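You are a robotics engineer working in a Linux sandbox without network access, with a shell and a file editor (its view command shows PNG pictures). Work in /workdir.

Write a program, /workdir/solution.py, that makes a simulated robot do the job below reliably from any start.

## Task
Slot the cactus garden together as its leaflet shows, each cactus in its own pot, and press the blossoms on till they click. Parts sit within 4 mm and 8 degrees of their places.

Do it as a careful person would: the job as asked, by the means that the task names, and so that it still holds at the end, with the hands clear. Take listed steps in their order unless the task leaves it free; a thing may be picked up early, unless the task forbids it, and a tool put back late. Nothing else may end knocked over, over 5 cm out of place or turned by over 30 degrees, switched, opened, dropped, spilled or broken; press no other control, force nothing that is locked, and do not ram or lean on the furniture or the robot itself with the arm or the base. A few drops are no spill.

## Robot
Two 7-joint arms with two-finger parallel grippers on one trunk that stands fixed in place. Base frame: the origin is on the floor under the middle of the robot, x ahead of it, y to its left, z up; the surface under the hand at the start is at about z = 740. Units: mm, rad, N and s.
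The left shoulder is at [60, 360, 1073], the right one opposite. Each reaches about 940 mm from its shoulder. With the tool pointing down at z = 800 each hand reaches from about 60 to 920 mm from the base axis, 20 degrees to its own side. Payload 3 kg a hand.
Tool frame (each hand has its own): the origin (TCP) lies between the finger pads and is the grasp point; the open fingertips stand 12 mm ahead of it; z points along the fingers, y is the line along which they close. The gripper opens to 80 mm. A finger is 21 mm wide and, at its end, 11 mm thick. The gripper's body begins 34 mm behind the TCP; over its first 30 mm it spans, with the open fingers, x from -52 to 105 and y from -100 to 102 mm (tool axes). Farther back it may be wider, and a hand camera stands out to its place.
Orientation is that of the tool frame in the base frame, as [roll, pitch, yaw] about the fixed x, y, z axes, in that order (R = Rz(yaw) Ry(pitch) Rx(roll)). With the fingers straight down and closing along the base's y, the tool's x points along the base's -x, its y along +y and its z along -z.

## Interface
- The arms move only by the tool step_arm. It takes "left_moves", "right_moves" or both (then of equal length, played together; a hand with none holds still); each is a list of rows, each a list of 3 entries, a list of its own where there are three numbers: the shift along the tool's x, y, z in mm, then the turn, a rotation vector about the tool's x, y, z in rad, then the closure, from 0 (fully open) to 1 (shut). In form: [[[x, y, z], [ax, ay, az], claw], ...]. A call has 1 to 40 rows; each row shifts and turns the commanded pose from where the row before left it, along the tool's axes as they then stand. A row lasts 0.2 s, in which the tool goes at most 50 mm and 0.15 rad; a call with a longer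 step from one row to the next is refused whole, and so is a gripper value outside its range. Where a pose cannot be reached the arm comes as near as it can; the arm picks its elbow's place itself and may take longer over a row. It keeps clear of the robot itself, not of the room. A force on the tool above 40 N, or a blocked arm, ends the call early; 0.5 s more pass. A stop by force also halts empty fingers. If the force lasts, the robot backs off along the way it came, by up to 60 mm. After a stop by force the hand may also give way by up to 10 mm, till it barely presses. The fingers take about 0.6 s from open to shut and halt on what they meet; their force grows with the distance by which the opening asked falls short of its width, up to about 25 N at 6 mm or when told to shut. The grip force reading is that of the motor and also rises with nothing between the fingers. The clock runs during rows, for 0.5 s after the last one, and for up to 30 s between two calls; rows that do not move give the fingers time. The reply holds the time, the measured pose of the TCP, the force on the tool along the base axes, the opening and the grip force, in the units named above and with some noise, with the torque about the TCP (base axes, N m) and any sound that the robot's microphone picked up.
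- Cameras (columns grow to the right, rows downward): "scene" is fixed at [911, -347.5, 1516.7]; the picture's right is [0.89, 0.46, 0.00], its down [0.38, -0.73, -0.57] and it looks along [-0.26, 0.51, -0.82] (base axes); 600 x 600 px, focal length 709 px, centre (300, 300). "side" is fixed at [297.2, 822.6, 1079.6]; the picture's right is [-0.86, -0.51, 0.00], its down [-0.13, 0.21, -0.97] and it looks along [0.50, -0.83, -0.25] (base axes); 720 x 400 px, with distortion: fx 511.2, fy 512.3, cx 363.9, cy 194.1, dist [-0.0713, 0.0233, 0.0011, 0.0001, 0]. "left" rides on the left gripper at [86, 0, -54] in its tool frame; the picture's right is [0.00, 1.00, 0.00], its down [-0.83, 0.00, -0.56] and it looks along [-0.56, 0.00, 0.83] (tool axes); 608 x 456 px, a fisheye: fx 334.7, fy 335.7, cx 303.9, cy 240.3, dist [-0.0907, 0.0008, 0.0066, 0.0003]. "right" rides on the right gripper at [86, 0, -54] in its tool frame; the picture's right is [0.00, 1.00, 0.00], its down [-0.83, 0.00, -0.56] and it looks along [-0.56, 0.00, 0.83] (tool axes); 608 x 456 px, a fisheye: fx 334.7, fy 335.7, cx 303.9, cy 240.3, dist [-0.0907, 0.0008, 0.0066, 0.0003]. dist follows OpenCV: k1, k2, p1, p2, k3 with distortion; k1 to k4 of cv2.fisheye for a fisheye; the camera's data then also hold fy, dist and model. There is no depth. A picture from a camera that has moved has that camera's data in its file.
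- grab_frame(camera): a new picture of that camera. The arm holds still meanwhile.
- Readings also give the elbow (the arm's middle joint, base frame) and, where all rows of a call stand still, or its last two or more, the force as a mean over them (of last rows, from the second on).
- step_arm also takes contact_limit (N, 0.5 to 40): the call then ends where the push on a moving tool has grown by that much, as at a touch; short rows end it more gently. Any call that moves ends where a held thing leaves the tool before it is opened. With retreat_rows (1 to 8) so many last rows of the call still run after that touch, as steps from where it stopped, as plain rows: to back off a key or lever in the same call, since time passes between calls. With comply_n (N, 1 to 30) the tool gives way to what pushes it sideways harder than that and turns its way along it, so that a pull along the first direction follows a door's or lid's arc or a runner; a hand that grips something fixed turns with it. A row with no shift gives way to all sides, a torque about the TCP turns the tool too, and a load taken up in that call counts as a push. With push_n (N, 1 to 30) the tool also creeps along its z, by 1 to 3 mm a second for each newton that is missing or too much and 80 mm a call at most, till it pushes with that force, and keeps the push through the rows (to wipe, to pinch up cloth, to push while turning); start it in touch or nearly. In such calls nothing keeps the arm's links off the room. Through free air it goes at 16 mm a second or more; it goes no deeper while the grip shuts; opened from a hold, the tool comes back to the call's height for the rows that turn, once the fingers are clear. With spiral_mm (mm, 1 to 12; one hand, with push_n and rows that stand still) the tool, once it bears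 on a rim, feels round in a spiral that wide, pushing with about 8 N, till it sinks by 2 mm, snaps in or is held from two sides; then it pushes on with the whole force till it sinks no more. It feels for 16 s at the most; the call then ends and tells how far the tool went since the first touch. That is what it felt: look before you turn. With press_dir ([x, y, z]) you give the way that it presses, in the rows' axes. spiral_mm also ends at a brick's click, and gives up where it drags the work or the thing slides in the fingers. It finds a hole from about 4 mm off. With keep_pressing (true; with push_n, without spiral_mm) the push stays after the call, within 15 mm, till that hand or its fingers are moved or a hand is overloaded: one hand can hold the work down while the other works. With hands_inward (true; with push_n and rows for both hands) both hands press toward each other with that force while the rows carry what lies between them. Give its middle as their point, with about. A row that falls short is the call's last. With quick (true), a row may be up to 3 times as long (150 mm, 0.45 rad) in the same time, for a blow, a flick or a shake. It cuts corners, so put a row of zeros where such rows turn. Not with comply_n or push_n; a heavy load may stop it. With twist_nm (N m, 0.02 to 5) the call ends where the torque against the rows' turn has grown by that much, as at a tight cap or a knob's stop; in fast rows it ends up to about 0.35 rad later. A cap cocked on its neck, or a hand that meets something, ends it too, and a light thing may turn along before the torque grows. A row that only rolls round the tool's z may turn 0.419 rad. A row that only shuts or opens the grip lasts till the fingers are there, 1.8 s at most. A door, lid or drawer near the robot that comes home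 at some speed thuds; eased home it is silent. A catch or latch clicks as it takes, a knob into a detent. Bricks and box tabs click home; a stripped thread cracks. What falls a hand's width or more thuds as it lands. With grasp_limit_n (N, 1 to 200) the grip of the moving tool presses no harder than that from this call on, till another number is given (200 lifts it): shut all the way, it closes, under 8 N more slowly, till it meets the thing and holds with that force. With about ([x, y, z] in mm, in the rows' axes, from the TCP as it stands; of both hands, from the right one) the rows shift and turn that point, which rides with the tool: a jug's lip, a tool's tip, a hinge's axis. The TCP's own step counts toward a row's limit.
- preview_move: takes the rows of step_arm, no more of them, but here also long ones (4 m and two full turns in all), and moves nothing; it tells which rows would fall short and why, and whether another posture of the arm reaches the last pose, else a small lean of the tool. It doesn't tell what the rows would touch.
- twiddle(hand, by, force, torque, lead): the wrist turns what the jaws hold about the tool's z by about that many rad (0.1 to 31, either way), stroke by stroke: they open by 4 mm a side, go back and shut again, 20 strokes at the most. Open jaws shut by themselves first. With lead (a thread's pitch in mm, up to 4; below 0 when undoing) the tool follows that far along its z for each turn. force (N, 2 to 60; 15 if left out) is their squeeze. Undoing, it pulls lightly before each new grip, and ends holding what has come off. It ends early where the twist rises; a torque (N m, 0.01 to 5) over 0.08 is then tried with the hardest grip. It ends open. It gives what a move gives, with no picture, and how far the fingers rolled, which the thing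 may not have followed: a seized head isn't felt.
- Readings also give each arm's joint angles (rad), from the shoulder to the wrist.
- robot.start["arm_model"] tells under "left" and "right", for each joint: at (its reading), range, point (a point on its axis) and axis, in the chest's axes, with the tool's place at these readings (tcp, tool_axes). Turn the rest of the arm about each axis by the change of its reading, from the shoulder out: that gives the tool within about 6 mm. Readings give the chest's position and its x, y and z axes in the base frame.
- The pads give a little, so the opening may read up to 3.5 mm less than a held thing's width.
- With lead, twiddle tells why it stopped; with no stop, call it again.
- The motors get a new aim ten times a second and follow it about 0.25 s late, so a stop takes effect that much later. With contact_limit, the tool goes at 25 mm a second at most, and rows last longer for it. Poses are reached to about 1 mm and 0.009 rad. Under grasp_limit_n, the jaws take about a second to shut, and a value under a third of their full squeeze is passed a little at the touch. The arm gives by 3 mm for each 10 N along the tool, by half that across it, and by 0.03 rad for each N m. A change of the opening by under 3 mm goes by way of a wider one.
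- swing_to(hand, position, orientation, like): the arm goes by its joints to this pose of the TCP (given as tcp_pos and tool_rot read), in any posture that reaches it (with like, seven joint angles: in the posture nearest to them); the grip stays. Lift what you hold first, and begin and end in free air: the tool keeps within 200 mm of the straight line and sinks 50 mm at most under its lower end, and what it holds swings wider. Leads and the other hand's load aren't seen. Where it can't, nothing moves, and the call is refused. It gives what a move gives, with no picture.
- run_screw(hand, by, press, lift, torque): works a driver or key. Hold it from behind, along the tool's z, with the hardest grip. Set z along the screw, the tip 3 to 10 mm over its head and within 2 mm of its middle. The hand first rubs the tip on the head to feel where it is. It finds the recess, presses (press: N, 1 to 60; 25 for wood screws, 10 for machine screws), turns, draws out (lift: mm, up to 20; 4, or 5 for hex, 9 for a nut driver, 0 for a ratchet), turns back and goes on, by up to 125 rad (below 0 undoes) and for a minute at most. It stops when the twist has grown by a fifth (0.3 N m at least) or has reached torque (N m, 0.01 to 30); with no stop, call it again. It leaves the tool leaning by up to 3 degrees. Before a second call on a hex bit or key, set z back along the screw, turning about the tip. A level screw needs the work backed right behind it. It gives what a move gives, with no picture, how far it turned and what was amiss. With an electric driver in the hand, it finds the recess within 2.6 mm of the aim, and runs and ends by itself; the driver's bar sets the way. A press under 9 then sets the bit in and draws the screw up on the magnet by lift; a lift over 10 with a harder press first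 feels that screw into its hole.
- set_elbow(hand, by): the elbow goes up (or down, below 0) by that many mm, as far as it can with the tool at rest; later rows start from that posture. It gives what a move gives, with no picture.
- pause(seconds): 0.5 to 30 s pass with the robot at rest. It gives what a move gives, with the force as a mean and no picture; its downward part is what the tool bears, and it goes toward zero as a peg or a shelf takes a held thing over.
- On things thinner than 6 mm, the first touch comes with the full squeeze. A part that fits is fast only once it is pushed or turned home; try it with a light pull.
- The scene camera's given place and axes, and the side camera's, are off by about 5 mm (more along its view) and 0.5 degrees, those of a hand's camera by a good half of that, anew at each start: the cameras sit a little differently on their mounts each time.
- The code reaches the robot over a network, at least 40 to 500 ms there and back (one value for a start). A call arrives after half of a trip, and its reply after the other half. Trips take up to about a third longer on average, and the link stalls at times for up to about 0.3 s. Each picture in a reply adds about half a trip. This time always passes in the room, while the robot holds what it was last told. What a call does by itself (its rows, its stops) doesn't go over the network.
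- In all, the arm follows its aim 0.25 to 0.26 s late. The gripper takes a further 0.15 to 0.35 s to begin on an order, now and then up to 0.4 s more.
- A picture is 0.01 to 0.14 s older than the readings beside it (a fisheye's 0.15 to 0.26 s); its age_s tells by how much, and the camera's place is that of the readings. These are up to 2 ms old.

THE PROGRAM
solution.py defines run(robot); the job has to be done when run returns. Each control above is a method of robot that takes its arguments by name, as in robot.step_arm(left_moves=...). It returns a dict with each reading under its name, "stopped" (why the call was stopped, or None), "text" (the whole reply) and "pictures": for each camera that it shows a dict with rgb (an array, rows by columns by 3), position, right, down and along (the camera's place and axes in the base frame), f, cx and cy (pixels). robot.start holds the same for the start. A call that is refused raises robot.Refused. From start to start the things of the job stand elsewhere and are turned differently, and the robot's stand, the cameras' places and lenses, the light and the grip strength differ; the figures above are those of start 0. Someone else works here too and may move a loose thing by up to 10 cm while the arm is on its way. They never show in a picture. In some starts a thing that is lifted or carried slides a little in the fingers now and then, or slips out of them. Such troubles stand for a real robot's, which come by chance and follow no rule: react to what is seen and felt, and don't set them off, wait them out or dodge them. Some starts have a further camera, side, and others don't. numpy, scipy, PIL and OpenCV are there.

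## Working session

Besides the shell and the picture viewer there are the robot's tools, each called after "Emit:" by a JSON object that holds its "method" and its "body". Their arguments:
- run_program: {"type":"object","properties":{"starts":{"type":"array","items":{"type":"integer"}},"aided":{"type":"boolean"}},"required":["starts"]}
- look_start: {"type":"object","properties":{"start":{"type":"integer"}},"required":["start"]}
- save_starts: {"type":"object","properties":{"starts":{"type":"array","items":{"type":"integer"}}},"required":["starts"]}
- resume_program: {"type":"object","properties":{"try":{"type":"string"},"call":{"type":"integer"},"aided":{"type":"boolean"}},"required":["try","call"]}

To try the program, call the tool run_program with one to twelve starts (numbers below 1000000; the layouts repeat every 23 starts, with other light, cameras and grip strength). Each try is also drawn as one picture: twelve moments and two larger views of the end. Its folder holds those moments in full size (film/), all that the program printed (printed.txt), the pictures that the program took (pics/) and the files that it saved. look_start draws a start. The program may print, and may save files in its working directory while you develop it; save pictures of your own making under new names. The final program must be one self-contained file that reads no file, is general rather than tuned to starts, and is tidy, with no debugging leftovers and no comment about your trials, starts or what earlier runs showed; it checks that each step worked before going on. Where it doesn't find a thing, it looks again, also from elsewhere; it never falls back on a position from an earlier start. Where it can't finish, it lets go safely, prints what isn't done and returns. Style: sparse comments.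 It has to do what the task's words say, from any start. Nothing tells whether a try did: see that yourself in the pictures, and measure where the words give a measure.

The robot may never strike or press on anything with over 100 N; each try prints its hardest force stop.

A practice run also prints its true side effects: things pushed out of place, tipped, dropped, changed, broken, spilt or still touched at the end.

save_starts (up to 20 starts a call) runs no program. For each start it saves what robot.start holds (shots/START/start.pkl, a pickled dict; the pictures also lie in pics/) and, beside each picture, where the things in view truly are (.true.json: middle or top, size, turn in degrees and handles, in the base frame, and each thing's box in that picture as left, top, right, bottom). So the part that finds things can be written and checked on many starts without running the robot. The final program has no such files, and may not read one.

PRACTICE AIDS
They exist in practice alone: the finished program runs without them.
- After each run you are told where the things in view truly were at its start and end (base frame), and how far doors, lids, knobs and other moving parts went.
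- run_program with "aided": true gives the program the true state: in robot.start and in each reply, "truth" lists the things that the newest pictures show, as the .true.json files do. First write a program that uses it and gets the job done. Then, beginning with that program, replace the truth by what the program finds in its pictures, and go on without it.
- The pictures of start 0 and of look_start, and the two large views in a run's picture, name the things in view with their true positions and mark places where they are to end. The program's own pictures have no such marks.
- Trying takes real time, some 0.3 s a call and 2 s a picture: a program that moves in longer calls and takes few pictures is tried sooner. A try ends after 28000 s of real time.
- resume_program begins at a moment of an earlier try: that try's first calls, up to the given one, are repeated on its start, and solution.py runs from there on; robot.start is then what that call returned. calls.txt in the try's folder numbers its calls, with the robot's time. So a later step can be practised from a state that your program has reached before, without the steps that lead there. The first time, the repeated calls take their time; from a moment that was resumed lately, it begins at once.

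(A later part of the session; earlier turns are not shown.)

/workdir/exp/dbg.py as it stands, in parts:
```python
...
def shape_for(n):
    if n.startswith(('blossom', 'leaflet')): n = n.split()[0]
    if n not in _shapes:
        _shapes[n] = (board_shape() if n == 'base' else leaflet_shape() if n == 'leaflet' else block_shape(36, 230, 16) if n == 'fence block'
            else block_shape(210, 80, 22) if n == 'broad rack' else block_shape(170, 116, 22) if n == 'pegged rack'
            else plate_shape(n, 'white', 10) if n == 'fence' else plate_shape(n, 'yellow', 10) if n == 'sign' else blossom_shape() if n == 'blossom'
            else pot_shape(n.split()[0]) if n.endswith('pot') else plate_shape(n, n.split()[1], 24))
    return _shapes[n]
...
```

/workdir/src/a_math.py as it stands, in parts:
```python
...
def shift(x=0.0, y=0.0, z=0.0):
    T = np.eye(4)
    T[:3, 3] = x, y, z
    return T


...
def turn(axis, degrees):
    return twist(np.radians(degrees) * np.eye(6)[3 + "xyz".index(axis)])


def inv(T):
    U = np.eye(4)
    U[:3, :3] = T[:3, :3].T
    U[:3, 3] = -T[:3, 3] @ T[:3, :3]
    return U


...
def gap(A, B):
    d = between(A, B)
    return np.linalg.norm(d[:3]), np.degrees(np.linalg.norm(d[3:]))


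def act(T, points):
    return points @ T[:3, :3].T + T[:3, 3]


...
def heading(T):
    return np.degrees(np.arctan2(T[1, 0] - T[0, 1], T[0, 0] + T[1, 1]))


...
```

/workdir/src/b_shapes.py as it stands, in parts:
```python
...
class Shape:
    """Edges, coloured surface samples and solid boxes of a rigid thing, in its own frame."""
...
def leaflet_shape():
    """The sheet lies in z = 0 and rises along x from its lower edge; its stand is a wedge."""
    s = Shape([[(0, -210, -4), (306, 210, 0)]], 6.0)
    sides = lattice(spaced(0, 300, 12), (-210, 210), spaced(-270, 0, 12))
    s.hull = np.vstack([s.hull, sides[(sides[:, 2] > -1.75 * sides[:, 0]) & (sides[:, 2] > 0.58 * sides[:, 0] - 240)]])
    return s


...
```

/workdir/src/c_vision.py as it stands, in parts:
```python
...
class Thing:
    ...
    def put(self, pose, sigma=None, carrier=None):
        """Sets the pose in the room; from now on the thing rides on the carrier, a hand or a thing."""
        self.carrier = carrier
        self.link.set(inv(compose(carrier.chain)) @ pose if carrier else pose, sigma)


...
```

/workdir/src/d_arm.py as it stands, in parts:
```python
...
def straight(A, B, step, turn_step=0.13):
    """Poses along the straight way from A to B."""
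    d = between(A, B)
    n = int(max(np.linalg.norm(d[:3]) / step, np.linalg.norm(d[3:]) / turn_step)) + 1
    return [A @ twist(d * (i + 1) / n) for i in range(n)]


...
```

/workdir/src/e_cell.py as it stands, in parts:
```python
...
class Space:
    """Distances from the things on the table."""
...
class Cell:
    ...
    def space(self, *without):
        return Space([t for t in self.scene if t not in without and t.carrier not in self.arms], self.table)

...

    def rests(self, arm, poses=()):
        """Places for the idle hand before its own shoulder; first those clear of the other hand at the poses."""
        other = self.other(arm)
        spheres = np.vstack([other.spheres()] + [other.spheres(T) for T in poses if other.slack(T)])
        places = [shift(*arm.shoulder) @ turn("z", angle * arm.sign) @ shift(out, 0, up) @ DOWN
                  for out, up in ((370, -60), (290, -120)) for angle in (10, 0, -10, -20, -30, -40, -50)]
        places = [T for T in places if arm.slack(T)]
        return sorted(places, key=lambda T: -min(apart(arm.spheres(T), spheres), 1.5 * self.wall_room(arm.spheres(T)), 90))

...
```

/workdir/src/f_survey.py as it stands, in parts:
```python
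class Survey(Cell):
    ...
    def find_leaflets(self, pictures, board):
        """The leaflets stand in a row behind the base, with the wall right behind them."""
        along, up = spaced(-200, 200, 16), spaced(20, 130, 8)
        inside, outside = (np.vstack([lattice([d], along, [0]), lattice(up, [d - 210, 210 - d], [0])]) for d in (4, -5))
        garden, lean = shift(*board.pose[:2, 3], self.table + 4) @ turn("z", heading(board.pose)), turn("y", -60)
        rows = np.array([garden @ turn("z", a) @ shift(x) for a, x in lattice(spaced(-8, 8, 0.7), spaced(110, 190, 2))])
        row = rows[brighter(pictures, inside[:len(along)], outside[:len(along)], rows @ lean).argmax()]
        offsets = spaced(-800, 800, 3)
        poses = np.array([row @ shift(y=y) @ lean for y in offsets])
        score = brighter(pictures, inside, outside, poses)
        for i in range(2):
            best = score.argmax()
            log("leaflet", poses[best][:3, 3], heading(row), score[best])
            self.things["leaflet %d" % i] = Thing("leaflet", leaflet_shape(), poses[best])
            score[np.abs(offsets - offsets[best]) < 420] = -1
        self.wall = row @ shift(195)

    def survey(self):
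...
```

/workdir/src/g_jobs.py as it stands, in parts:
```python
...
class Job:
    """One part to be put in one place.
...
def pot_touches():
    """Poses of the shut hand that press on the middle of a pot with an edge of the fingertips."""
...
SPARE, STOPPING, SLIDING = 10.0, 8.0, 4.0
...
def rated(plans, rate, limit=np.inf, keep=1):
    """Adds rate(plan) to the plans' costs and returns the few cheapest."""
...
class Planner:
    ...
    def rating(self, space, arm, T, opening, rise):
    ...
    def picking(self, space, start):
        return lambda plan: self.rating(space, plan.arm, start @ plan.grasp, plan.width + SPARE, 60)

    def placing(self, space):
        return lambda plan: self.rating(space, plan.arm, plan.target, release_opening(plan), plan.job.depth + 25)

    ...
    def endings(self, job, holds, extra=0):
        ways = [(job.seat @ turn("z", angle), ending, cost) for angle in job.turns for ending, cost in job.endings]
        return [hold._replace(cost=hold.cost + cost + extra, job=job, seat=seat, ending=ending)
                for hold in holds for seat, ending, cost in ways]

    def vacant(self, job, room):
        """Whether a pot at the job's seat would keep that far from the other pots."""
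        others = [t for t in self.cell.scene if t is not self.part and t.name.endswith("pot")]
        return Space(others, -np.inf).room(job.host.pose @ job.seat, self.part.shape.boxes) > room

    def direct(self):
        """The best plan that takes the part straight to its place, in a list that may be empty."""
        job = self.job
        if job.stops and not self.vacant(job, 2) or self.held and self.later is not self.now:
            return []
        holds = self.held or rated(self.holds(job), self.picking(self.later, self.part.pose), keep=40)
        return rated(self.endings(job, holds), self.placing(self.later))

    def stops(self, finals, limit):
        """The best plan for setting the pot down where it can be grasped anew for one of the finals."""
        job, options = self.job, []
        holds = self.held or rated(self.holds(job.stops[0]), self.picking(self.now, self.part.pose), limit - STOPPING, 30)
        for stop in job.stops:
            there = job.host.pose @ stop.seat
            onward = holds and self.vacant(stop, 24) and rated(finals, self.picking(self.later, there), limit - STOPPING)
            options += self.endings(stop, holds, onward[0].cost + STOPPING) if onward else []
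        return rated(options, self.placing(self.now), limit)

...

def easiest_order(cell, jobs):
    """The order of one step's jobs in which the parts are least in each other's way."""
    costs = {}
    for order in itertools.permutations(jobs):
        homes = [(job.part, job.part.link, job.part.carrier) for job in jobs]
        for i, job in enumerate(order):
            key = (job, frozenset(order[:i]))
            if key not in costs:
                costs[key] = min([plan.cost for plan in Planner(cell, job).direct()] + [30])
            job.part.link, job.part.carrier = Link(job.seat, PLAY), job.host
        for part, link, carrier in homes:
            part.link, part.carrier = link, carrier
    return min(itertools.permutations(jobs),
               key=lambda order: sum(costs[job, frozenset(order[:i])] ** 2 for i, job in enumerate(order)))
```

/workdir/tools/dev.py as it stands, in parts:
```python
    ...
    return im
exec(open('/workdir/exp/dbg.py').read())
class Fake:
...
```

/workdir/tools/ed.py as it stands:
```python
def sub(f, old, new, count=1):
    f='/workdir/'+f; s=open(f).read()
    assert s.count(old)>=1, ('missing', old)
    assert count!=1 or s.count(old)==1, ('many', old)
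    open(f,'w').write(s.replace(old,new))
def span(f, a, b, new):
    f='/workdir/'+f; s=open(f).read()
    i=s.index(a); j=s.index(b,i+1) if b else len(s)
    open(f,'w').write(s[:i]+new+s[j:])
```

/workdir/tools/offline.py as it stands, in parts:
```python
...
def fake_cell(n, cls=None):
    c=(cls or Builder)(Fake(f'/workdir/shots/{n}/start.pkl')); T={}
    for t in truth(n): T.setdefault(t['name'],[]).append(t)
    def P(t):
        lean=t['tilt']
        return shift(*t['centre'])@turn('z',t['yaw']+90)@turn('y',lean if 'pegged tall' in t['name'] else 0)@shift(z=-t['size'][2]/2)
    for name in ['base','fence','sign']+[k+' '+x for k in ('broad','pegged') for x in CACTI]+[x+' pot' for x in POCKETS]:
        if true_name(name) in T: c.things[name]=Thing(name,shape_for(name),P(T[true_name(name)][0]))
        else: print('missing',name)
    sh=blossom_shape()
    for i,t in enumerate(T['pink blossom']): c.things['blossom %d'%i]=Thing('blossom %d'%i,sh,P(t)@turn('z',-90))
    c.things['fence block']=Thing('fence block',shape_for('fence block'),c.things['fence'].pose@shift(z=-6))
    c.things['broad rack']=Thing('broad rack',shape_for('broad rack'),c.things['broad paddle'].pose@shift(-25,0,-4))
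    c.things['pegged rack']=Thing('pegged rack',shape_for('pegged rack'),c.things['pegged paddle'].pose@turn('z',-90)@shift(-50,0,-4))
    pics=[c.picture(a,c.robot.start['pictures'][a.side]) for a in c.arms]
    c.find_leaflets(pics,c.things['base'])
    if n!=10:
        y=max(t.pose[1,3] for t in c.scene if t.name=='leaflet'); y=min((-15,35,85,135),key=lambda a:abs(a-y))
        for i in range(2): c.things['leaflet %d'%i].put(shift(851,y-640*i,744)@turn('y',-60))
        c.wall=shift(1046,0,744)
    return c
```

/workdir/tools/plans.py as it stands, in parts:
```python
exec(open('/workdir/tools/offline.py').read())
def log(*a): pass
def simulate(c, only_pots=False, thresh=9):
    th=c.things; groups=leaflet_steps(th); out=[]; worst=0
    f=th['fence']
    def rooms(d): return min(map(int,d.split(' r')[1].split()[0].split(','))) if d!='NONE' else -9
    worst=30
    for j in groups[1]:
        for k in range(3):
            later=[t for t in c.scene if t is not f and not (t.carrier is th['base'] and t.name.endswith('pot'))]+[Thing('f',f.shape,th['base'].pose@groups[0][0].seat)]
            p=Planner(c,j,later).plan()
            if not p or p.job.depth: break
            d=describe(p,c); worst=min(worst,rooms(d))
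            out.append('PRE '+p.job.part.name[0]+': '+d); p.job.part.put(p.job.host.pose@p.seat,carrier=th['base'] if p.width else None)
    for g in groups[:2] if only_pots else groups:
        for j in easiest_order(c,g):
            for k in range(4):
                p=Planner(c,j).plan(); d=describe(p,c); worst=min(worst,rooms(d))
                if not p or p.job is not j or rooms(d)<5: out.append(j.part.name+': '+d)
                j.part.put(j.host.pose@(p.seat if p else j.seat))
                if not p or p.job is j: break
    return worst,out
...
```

```bash
cd /workdir; export OMP_NUM_THREADS=1 OPENBLAS_NUM_THREADS=1; python - <<'E'
exec(open('/workdir/tools/ed.py').read())
sub('src/b_shapes.py','BODY = ','''def neighbour_shape():
    """Room to be left for the other kit, before its own leaflet."""
    return Shape([[(-270, -320, 0), (0, 320, 14)], [(-260, -295, 0), (-135, 295, 48)],
                  [(-250, -150, 0), (0, 130, 190)]], 7.0)


BODY = ''')
sub('src/f_survey.py','''        self.wall = row @ shift(195)
''','''        self.wall, self.things["other kit"] = row @ shift(195, 0, -4), None
        far = max((self.things["leaflet %d" % i].pose for i in range(2)), key=lambda T: gap(T, garden)[0])
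        self.things["other kit"] = Thing("other kit", neighbour_shape(), far @ inv(lean) @ shift(z=-4))
        if gap(far, garden)[0] < 520:
            del self.things["other kit"]
''')
sub('src/f_survey.py','self.wall, self.things["other kit"] = row @ shift(195, 0, -4), None','self.wall = row @ shift(195)')
sub('exp/dbg.py',"leaflet_shape() if n == 'leaflet'","neighbour_shape() if n == 'other kit' else leaflet_shape() if n == 'leaflet'")
sub('tools/offline.py',"        c.wall=shift(1046,0,744)\n","        c.wall=shift(1046,0,744); c.things['other kit'].put(shift(851,y-640,740))\n")
sub('src/e_cell.py','''    def rests(self''','''    def on_table(self, place):
        """Whether the place lies within the stretch of table that the things stand on."""
        points = act(inv(self.wall), np.vstack([place, self.space().points]))[:, :2]
        return ((points[0] > points[1:].min(0) + 5) & (points[0] < points[1:].max(0) - 5)).all()

    def rests(self''')
span('src/e_cell.py','    def on_table(self','    def rests(','')
span('src/g_jobs.py','    def stops(self, finals','def easiest_order','''    def stops(self, holds, finals, limit, keep=1):
        """Plans for setting the pot down where it can be grasped anew for one of the finals."""
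        job, options = self.job, []
        for stop in job.stops if holds else ():
            there = job.host.pose @ stop.seat
            onward = self.vacant(stop, 24) and rated(finals, self.picking(self.later, there), limit - STOPPING)
            options += self.endings(stop, holds, onward[0].cost + STOPPING) if onward else []
        return rated(options, self.placing(self.now), limit, keep)

    def free_places(self):
        """Poses to which the pot can be slid in a straight line, within the stretch of table that's in use."""
        start, boxes, back = self.part.pose, self.part.shape.boxes, inv(self.cell.wall)
        floor = Space([t for t in self.cell.scene if t is not self.part], -np.inf)
        used, room = act(back, np.vstack([floor.points, start[:3, 3]]))[:, :2], floor.room(start, boxes)
        for angle in range(0, 360, 15):
            for far in range(5, 125, 5):
                there = shift(*turn("z", angle + heading(self.cell.wall))[:3, 0] * far) @ start
                place = (back @ there)[:2, 3]
                if (floor.room(there, boxes) < min(3, room + far / 20)
                        or (place < used.min(0)).any() or (place > np.minimum(used.max(0), (-100, np.inf))).any()):
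                    break
                if far in (20, 35, 55, 80, 120):
                    yield there

    def slides(self, finals, limit):
        """The best plan for sliding the pot to where it's easier to grasp."""
        job, start, options = self.job, self.part.pose, []
        touches = rated(self.holds(Job(self.part, job.host, start, 0, pot_touches())), self.picking(self.now, start),
                        limit - SLIDING - finals[0].cost, 50)
        staged = touches and self.stops([h for h in self.holds(job.stops[0]) if h.cost < 6], finals, limit - SLIDING, 600)
        staged = list({(p.arm, id(p.grasp)): p for p in staged[::-1]}.values())
        for there in self.free_places() if touches else ():
            onward = rated(finals, self.picking(self.later, there), limit - SLIDING)
            onward = rated(staged, self.picking(self.now, there), onward[0].cost if onward else limit - SLIDING) or onward
            slide = Job(self.part, job.host, inv(job.host.pose) @ there, 0, (), (0,))
            options += self.endings(slide, touches, onward[0].cost + SLIDING + gap(start, there)[0] / 100) if onward else []
        return rated(options, lambda plan: max(
            self.rating(self.now, plan.arm, T, 0, 50) for T in straight(start @ plan.grasp, plan.target, 25)), limit)

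    def plan(self):
        """The direct plan or, where that's better, one that brings a pot to an easier place first; or None."""
        job, best = self.job, self.direct()
        finals = job.stops and rated(self.endings(job, self.holds(job)), self.placing(self.later), keep=60)
        if finals:
            limit = best[0].cost if best else np.inf
            holds = self.held or rated(self.holds(job.stops[0]), self.picking(self.now, self.part.pose),
                                       limit - STOPPING - finals[0].cost, 30)
            best = self.stops(holds, finals, limit) or best
            if not self.held:
                best = self.slides(finals, min(best[0].cost if best else np.inf, 90)) or best
        return best[0] if best else None


''')
sub('tools/plans.py','    for j in groups[1]:\n        for k in range(3):','    for j in [groups[1][i] for i in (0,2,1,0,2,1)]:\n        for k in range(3):')
E
(python tools/plans.py pots 0 1 2 4 5 7 11 > /tmp/o1.txt 2>&1 &) ; timeout 550 python tools/plans.py pots 15 17 18 19 20 22 > /tmp/o2.txt 2>&1; sleep 20; cat /tmp/o1.txt /tmp/o2.txt
```

```text
0 25s W 4 PRE c: r w0 t24 y160 e0/0 r16,16 s19,33 c18 SLIDE [-25 -25] | blue pot: l w53 t0 y0 e0/0 r4,9 s7,56 c8
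1 28s W 6 PRE b: r w0 t24 y-13 e0/0 r13,14 s22,23 c13 SLIDE [ 21 -77] | PRE c: l w53 t15 y-165 e0/0 r13,13 s18,27 c17 @[-36 -68]/15 | PRE o: l w0 t15 y-37 e0/0 r12,15 s24,17 c11 SLIDE [  0 -35]
2 34s W 3 PRE b: r w67 t45 y-45 e0/0 r6,9 s32,8 c35 @[-36  68]/0 | PRE c: r w0 t15 y-43 e0/0 r14,23 s18,29 c12 SLIDE [ -9 -34] | PRE o: l w67 t8 y134 e0/0 r7,8 s19,23 c17 @[-36 -14]/0 | blue pot: l w53 t13 y0 e13/5 r5,3 s54,44 c21 | cream pot: r w53 t0 y180 e0/0 r4,8 s2,49 c7
4 27s W 3 PRE c: r w53 t15 y0 e0/0 r5,13 s18,46 c17 @[-36 -68]/0 | PRE o: l w0 t24 y130 e0/0 r15,8 s24,17 c20 SLIDE [-22 -77] | PRE o: l w53 t8 y1 e0/0 r13,5 s12,50 c13 @[-36  14]/0 | cream pot: r w53 t4 y1 e4/2 r4,5 s51,50 c11 | blue pot: r w53 t0 y1 e0/0 r9,3 s16,28 c12
5 24s W 4 PRE b: l w67 t37 y112 e0/0 r6,6 s25,52 c22 @[-36  82]/-29 | PRE c: l w0 t24 y30 e0/0 r17,17 s26,38 c10 SLIDE [-14  53] | PRE o: l w60 t15 y-150 e0/0 r4,10 s8,42 c17 @[-36 -14]/15
7 24s W 4 PRE c: r w53 t15 y-164 e0/0 r5,13 s12,36 c23 @[-36 -68]/15 | PRE o: l w0 t28 y172 e0/0 r9,21 s5,16 c15 SLIDE [-14  14] | orange pot: l w53 t8 y1 e0/0 r4,7 s6,41 c6
11 24s W 3 PRE b: r w51 t8 y-133 e0/0 r4,12 s14,21 c22 @[-36  82]/-29 | PRE c: r w0 t25 y102 e0/0 r17,17 s26,41 c16 SLIDE [  -4 -120] | PRE o: l w67 t8 y32 e0/0 r3,7 s21,38 c19 @[-36 -14]/0 | cream pot: r w53 t4 y2 e4/2 r8,4 s12,50 c12
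15 24s W 2 PRE b: r w65 t0 y10 e0/0 r4,12 s3,34 c19 @[-36  82]/-15 | PRE c: r w53 t15 y-177 e0/0 r5,13 s12,40 c17 @[-36 -68]/0 | PRE o: l w0 t15 y29 e0/0 r10,12 s22,28 c18 SLIDE [-18  -9] | orange pot: l w53 t0 y3 e0/0 r2,8 s5,33 c12
17 35s W 3 PRE b: l w0 t25 y42 e0/0 r17,17 s27,42 c22 SLIDE [-21  77] | PRE o: l w0 t28 y105 e0/0 r11,11 s28,23 c22 SLIDE [ 18 -30] | PRE o: l w60 t8 y0 e0/0 r7,12 s22,56 c13 @[-36   0]/-15 | blue pot: l w0 t15 y-18 e0/0 r10,13 s19,19 c27 SLIDE [ 9 34] | blue pot: l w53 t15 y179 e13/5 r7,3 s5,53 c21
18 22s W 2 PRE b: r w0 t15 y0 e0/0 r28,14 s17,24 c28 SLIDE [  1 -55] | PRE c: r w53 t15 y179 e0/0 r5,13 s13,40 c14 @[-36 -68]/0 | blue pot: r w53 t15 y179 e13/5 r12,2 s27,17 c22
19 27s W 5 PRE b: r w48 t8 y170 e0/0 r10,6 s25,26 c25 @[-36  68]/89 | PRE c: l w53 t8 y178 e0/0 r14,14 s11,40 c17 @[-36 -68]/0 | PRE o: l w0 t24 y139 e0/0 r13,12 s29,24 c11 SLIDE [  3 -80]
20 37s W -9 PRE b: r w0 t15 y-13 e0/0 r18,21 s26,23 c17 SLIDE [ 10 -17] | PRE c: r w53 t15 y180 e0/0 r13,13 s21,40 c10 @[-36 -68]/0 | orange pot: NONE
22 29s W 4 PRE c: r w53 t15 y176 e0/0 r5,13 s13,44 c13 @[-36 -68]/0 | PRE o: l w0 t21 y-175 e0/0 r10,14 s26,29 c21 SLIDE [-7 19] | PRE o: l w67 t8 y-49 e0/0 r9,6 s17,41 c15 @[-36  14]/-15 | cream pot: l w53 t8 y-4 e0/0 r4,10 s45,29 c9
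```

```bash
cd /workdir; ls; wc -l src/*.py exp/*.py; cat tools/build.sh; cat src/a_math.py src/b_shapes.py
```

```text
exp
pics
runs
shots
solution.py
src
start0
tools
v
    65 src/a_math.py
   211 src/b_shapes.py
   330 src/c_vision.py
   217 src/d_arm.py
   198 src/e_cell.py
   100 src/f_survey.py
   259 src/g_jobs.py
   270 src/h_work.py
   104 exp/dbg.py
    22 exp/e1.py
    28 exp/e2.py
    36 exp/e3.py
     7 exp/e4.py
    15 exp/e5.py
    12 exp/e6.py
    42 exp/e7.py
    22 exp/e8.py
    57 exp/lib0.py
  1995 total
#!/bin/bash
# build.sh [extra files]: solution.py = src/*.py + extras
cd /workdir; cat src/*.py "$@" > solution.py; python3 -c "import ast;ast.parse(open('solution.py').read())" && wc -l solution.py
"""Assembles the cactus garden: one hand carries each part, the other hand's camera watches."""
import collections
import itertools

import cv2
import numpy as np
from scipy.spatial.transform import Rotation

# ---------------------------------------------------------------- poses (4 x 4, mm)


def shift(x=0.0, y=0.0, z=0.0):
    T = np.eye(4)
    T[:3, 3] = x, y, z
    return T


def twist(d):
    T = shift(*d[:3])
    T[:3, :3] = Rotation.from_rotvec(d[3:]).as_matrix()
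    return T


def turn(axis, degrees):
    return twist(np.radians(degrees) * np.eye(6)[3 + "xyz".index(axis)])


def inv(T):
    U = np.eye(4)
    U[:3, :3] = T[:3, :3].T
    U[:3, 3] = -T[:3, 3] @ T[:3, :3]
    return U


def between(A, B):
    """Shift and rotation vector that lead from A to B, in A's axes."""
    D = inv(A) @ B
    return np.r_[D[:3, 3], Rotation.from_matrix(D[:3, :3]).as_rotvec()]


def gap(A, B):
    d = between(A, B)
    return np.linalg.norm(d[:3]), np.degrees(np.linalg.norm(d[3:]))


def act(T, points):
    return points @ T[:3, :3].T + T[:3, 3]


def unit(v):
    return v / (np.linalg.norm(v, axis=-1, keepdims=True) + 1e-12)


def heading(T):
    return np.degrees(np.arctan2(T[1, 0] - T[0, 1], T[0, 0] + T[1, 1]))


def lattice(*axes):
    return np.array(list(itertools.product(*axes)), float)


def spaced(a, b, step):
    return np.linspace(a, b, int(np.ceil(abs(b - a) / step)) + 1)


# ---------------------------------------------------------------- what the things look like

# log(R/G), log(B/G), least and greatest brightness against the table's
COLOURS = {
    "board": (0.33, -0.37, 0.25, 1.1), "pine": (0.15, -0.25, 0.45, 1.5),
    "soil": (0.24, -0.18, 0.2, 0.75), "white": (0.02, -0.02, 0.7, 2.8),
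    "pink": (0.66, 0.16, 0.3, 1.4),
    "orange": (0.48, -0.29, 0.2, 1.1), "cream": (0.06, -0.09, 0.4, 2.0),
    "blue": (-0.28, 0.31, 0.2, 1.2), "round": (-0.25, -0.74, 0.25, 1.3),
    "paddle": (-0.66, -0.13, 0.2, 1.2), "tall": (-0.61, -0.42, 0.15, 1.0),
    "yellow": (0.13, -0.60, 0.3, 1.8), "tan": (0.20, -0.35, 0.35, 1.8),
    "cut": (0.27, -0.22, 0.1, 0.75), "hole": None, "any": None,
}
COLOUR = {name: i for i, name in enumerate(COLOURS)}
X, Y, Z = np.eye(3)
PLY = 5.0

# half outlines (across, up) of the flat parts, from the middle of the foot
OUTLINES = {
    "broad tall": [
        (0, 0), (18, 0), (20, 3), (20, 24), (14, 30), (14, 55), (30, 55), (35.3, 57.2),
        (37.5, 62.5), (37.5, 89.5), (35.3, 94.8), (30, 97), (24.7, 94.8), (22.5, 89.5), (22.5, 71),
        (14, 71), (14, 101), (12.1, 108), (7.5, 113), (2.9, 115), (2.9, 59), (0, 59)],
    "broad paddle": [
        (0, 0), (18, 0), (20, 3), (20, 24), (14, 31), (19, 39), (22, 49), (23, 60), (22, 72),
        (29, 75), (35, 82), (38, 91), (36, 96), (31, 97.5), (23, 95), (15.5, 87), (10, 93),
        (2.9, 96), (2.9, 49), (0, 49)],
    "broad round": [
        (0, 0), (18, 0), (20, 3), (20, 24), (13.5, 31.5), (22.5, 37), (30.3, 45), (34, 53), (35, 60),
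        (34, 67), (30.3, 75), (22.5, 83), (13.4, 87.7), (2.9, 90), (2.9, 45.5), (0, 45.5)],
    "pegged tall": [
        (0, 58.5), (2.9, 58.5), (2.9, 2), (4.5, 0), (12, 0), (14, 3), (14, 24), (13.7, 70), (27, 70),
        (31.6, 71.9), (33.5, 76.5), (33.5, 95.5), (31.6, 100), (27, 102), (22.4, 100), (20.5, 95.5),
        (20.5, 83), (13.7, 83), (13.7, 101), (12, 108), (7.5, 113), (2.75, 115), (2.75, 122),
        (1.5, 124), (0, 124)],
    "pegged paddle": [
        (0, 49), (2.9, 49), (2.9, 2), (4.5, 0), (12, 0), (14, 3), (14, 24), (12, 30.5), (17, 39),
        (20, 49), (20.5, 59), (27, 60), (33, 65), (36, 72), (33.5, 76.5), (28, 77.5), (19, 74.5),
        (15, 85), (9, 92), (2.75, 95), (2.75, 102), (1.5, 104), (0, 104)],
    "pegged round": [
        (0, 46), (2.9, 46), (2.9, 2), (4.5, 0), (12, 0), (14, 3), (14, 24), (12, 31), (20, 36.5),
        (26.8, 44.5), (30, 52), (31, 59.5), (30, 67), (26.8, 74.5), (20, 82.5), (12, 87.2),
        (2.75, 89.4), (2.75, 96), (1.5, 98), (0, 98)],
    "sign": [
        (0, 0), (18, 0), (20, 2), (20, 10), (31, 10), (33, 12), (33, 29), (31, 31), (0, 31)],
    "fence": [(0, 0), (98, 0), (100, 2), (100, 10), (123, 10)] + [
        p for c in range(115, -1, -23)
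        for p in ((c + 8, 58), (c, 68), (c - 8, 58), (c - 8, 36), (c - 15, 36)) if p[0] >= 0],
}


class Shape:
    """Edges, coloured surface samples and solid boxes of a rigid thing, in its own frame."""

    def __init__(self, boxes, step=2.5):
        self.boxes, self.step, self.mask = np.array(boxes, float), step, None
        self.height = self.boxes[:, 1, 2].max()
        self.edges = np.zeros((0, 15))  # point, tangent, normals and colours left and right, rounded
        self.skin = np.zeros((0, 8))    # point, normal, colour, weight
        grids = [lattice(*[spaced(a, b, 2 * step) for a, b in zip(*box)]) for box in self.boxes]
        self.hull = np.vstack([g[(g[:, None] == box).any((1, 2))] for g, box in zip(grids, self.boxes)])

    def line(self, a, b, left, right, colours, rounded=False):
        n = max(1, round(np.linalg.norm(b - a) / self.step))
        points = a + (np.arange(n)[:, None] + 0.5) / n * (b - a)
        rest = np.r_[unit(b - a), unit(left), unit(right), [COLOUR[c] for c in colours], rounded]
        self.edges = np.vstack([self.edges, np.c_[points, np.tile(rest, (n, 1))]])

    def rim(self, corners, normal, face, side, flat=False):
        """A closed border with the face on its left."""
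        for a, b in zip(corners, np.roll(corners, -1, 0)):
            if np.linalg.norm(b - a) > 0.9:
                colour = face((a + b) / 2) if callable(face) else face
                self.line(a, b, normal, normal if flat else np.cross(b - a, normal), (colour, side))

    def paint(self, points, normal, colour, weight=1.0):
        rest = np.r_[normal, COLOUR[colour], weight / len(points)]
        self.skin = np.vstack([self.skin, np.c_[points, np.tile(rest, (len(points), 1))]])

    def covers(self, points):
        cells = np.rint((points[..., 1:] + (130, 10)) * 4).astype(int)
        return self.mask[cells[..., 1].clip(0, 559), cells[..., 0].clip(0, 1039)]


def rectangle(dx, dy, z, x=0.0, y=0.0):
    return np.array([(1, -1, 0), (1, 1, 0), (-1, 1, 0), (-1, -1, 0)]) * (dx / 2, dy / 2, 0) + (x, y, z)


def border(corners, step):
    return np.vstack([np.linspace(a, b, int(np.linalg.norm(b - a) / step) + 1, endpoint=False)
                      for a, b in zip(corners, np.roll(corners, -1, 0))])


def plate_shape(name, colour, tab):
    half = np.array(OUTLINES[name], float)
    outline = np.vstack([half, half[::-1] * (-1, 1)])
    width, height = half.max(0)
    s = Shape([[(-PLY / 2, -width, 0), (PLY / 2, width, height)]], 4.0 if width > 60 else 2.0)
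    image = np.zeros((560, 1040), np.uint8)
    cv2.fillPoly(image, [np.rint((outline + (130, 10)) * 4).astype(np.int32)], 1)
    depth = (cv2.distanceTransform(image, cv2.DIST_L2, 3)
             - cv2.distanceTransform(1 - image, cv2.DIST_L2, 3)) / 4
    s.mask = depth
    s.hull = s.hull[s.covers(s.hull) > -1]
    pitch = max(4.0, np.sqrt(width * height) / 8)
    grid = lattice([0], np.arange(-width - 8, width + 9, pitch), np.arange(tab + 3, height + 9, pitch))
    inside = s.covers(grid)
    for sign in (1, -1):
        corners = np.c_[np.full(len(outline), sign * PLY / 2), outline * (sign, 1)]
        s.rim(corners, sign * X, lambda p: colour if p[2] > tab else "tan", "cut")
        foot = half[np.abs(half[:, 1] - tab) < 0.1, 0].min() - 1
        start = 4.0 if name.startswith("pegged") else 0.0
        for a, b in ((-foot, -start), (start, foot)):
            s.line(np.array([sign * PLY / 2, sign * a, tab]), np.array([sign * PLY / 2, sign * b, tab]),
                   sign * X, sign * X, (colour, "tan"))
        s.paint(grid[inside > 1.5] + sign * X * PLY / 2, sign * X, colour)
        s.paint(grid[(inside < -4) & (inside > -10)] + sign * X * PLY / 2, sign * X, colour, -0.6)
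    s.hull = np.vstack([s.hull, s.edges[::2, :3]])
    return s


POT = (45.0, 53.0, 32.0)
POT_FOOT = (37.8, 48.1)


def octagon(dx, dy, z, corner=1.3):
    corners = rectangle(dx, dy, z)
    return np.array([c + corner * unit(corners[(i + k) % 4] - c) for i, c in enumerate(corners) for k in (-1, 1)])


def pot_shape(colour):
    dx, dy, h = POT
    s = Shape([[(-dx / 2, -dy / 2, h - 5), (dx / 2, dy / 2, h)],
               [(-POT_FOOT[0] / 2, -POT_FOOT[1] / 2, 0), (POT_FOOT[0] / 2, POT_FOOT[1] / 2, h)]])
    top, band, foot = octagon(46.1, 54, 32.65), octagon(43.3, 51.7, 26), octagon(*POT_FOOT, 0)
    sides = unit(np.cross(np.roll(top, -1, 0) - top, Z))
    walls = unit(sides - Z / 12)
    for i, j in zip(range(-1, 7), range(8)):
        s.line(foot[j], band[j], walls[i], walls[j], (colour, colour), True)
        if i % 2:
            s.line(top[i], top[j], Z, sides[i], (colour, colour), True)
            s.line(foot[j], foot[i], -Z, walls[i], ("any", colour), True)
            wall = [top[i] + f * (top[j] - top[i]) - sides[i] * (0.5 + d / 10) - d * Z
                    for f in (0.13, 0.38, 0.62, 0.87) for d in (4, 13, 22)]
            s.paint(np.array(wall), sides[i], colour, 0.7)
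    s.rim(octagon(42.5, 50.5, 32.4, 0.6), Z, "soil", colour, flat=True)
    s.paint(lattice([-16, -9, 9, 16], [-20, -10, 10, 20], [h]), Z, "soil")
    s.paint(border(rectangle(dx + 14, dy + 14, h), 12), Z, "soil", -0.7)
    return s


BOARD = (110.0, 270.0, 16.0)
POCKETS = {"blue": 88.0, "orange": 0.0, "cream": -88.0}
SLOT_OFFSET, BEVEL = 44.0, 0.6


def block_shape(dx, dy, h, colour="pine"):
    s = Shape([[(-dx / 2, -dy / 2, 0), (dx / 2, dy / 2, h)]], 4.0)
    s.rim(rectangle(dx, dy, h - BEVEL), Z, colour, colour)
    s.paint(border(rectangle(dx - 12, dy - 12, h), 22), Z, colour)
    s.paint(border(rectangle(dx + 26, dy + 26, h), 28), Z, colour, -0.8)
    return s


def board_shape():
    s, h = block_shape(*BOARD, "board"), BOARD[2] - BEVEL
    holes = [rectangle(40.7, 50.4, h, 0, y) for y in POCKETS.values()]
    for hole in holes + [rectangle(5.8, 201, h, SLOT_OFFSET), rectangle(5.8, 41, h, -SLOT_OFFSET)]:
        s.rim(hole[::-1], Z, "board", "hole")
    return s


def blossom_shape():
    s = Shape([[(-9, -9, 0), (9, 9, 14)], [(-11, -12.5, 6), (11, 12.5, 13)]], 1.5)
    a = np.radians(np.arange(0, 360, 10))
    ring = np.c_[np.sin(-a), np.cos(a), 0 * a]
    s.rim(ring * (10.3 + 2.4 * np.abs(np.cos(3 * a)))[:, None] + 13 * Z, Z, "pink", "pink")
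    for a, b in zip(ring[::2] * 4, np.roll(ring[::2] * 4, -1, 0)):
        s.line(a + 14 * Z, b + 14 * Z, Z, Z, ("yellow", "pink"))
    s.paint(ring[::4] * 7.5 + 13 * Z, Z, "pink")
    s.paint(ring[::4] * 21 + 13 * Z, Z, "pink", -0.6)
    return s


def leaflet_shape():
    """The sheet lies in z = 0 and rises along x from its lower edge; its stand is a wedge."""
    s = Shape([[(0, -210, -4), (306, 210, 0)]], 6.0)
    sides = lattice(spaced(0, 300, 12), (-210, 210), spaced(-270, 0, 12))
    s.hull = np.vstack([s.hull, sides[(sides[:, 2] > -1.75 * sides[:, 0]) & (sides[:, 2] > 0.58 * sides[:, 0] - 240)]])
    return s


def neighbour_shape():
    """Room to be left for the other kit, before its own leaflet."""
    return Shape([[(-270, -320, 0), (0, 320, 14)], [(-260, -295, 0), (-135, 295, 48)],
                  [(-250, -150, 0), (0, 130, 190)]], 7.0)


BODY = np.array([[(-32, -103, -105), (32, 103, -33)], [(-40, -40, -270), (40, 40, -105)],
                 [(-53, -19, -85), (-30, 19, -45)], [(70, -22, -84), (110, 22, -48)],
                 [(30, -12, -98), (78, 12, -49)]], float)
BULGE, CORES = 54.0, np.array([[(0, -51, -87), (0, 51, -87)], [(0, 0, -270), (0, 0, -87)]], float)
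FINGER = np.array([[(-10.5, 0, back), (10.5, thick, front)]
                   for thick, back, front in ((13, 5, 12), (16, -2, 5), (20, -12, -2), (27, -34, -12))])


def hand_boxes(opening):
    finger = FINGER + Y * min(opening, 80) / 2
    return np.vstack([BODY, finger, np.sort(finger * (1, -1, 1), 1)])
```

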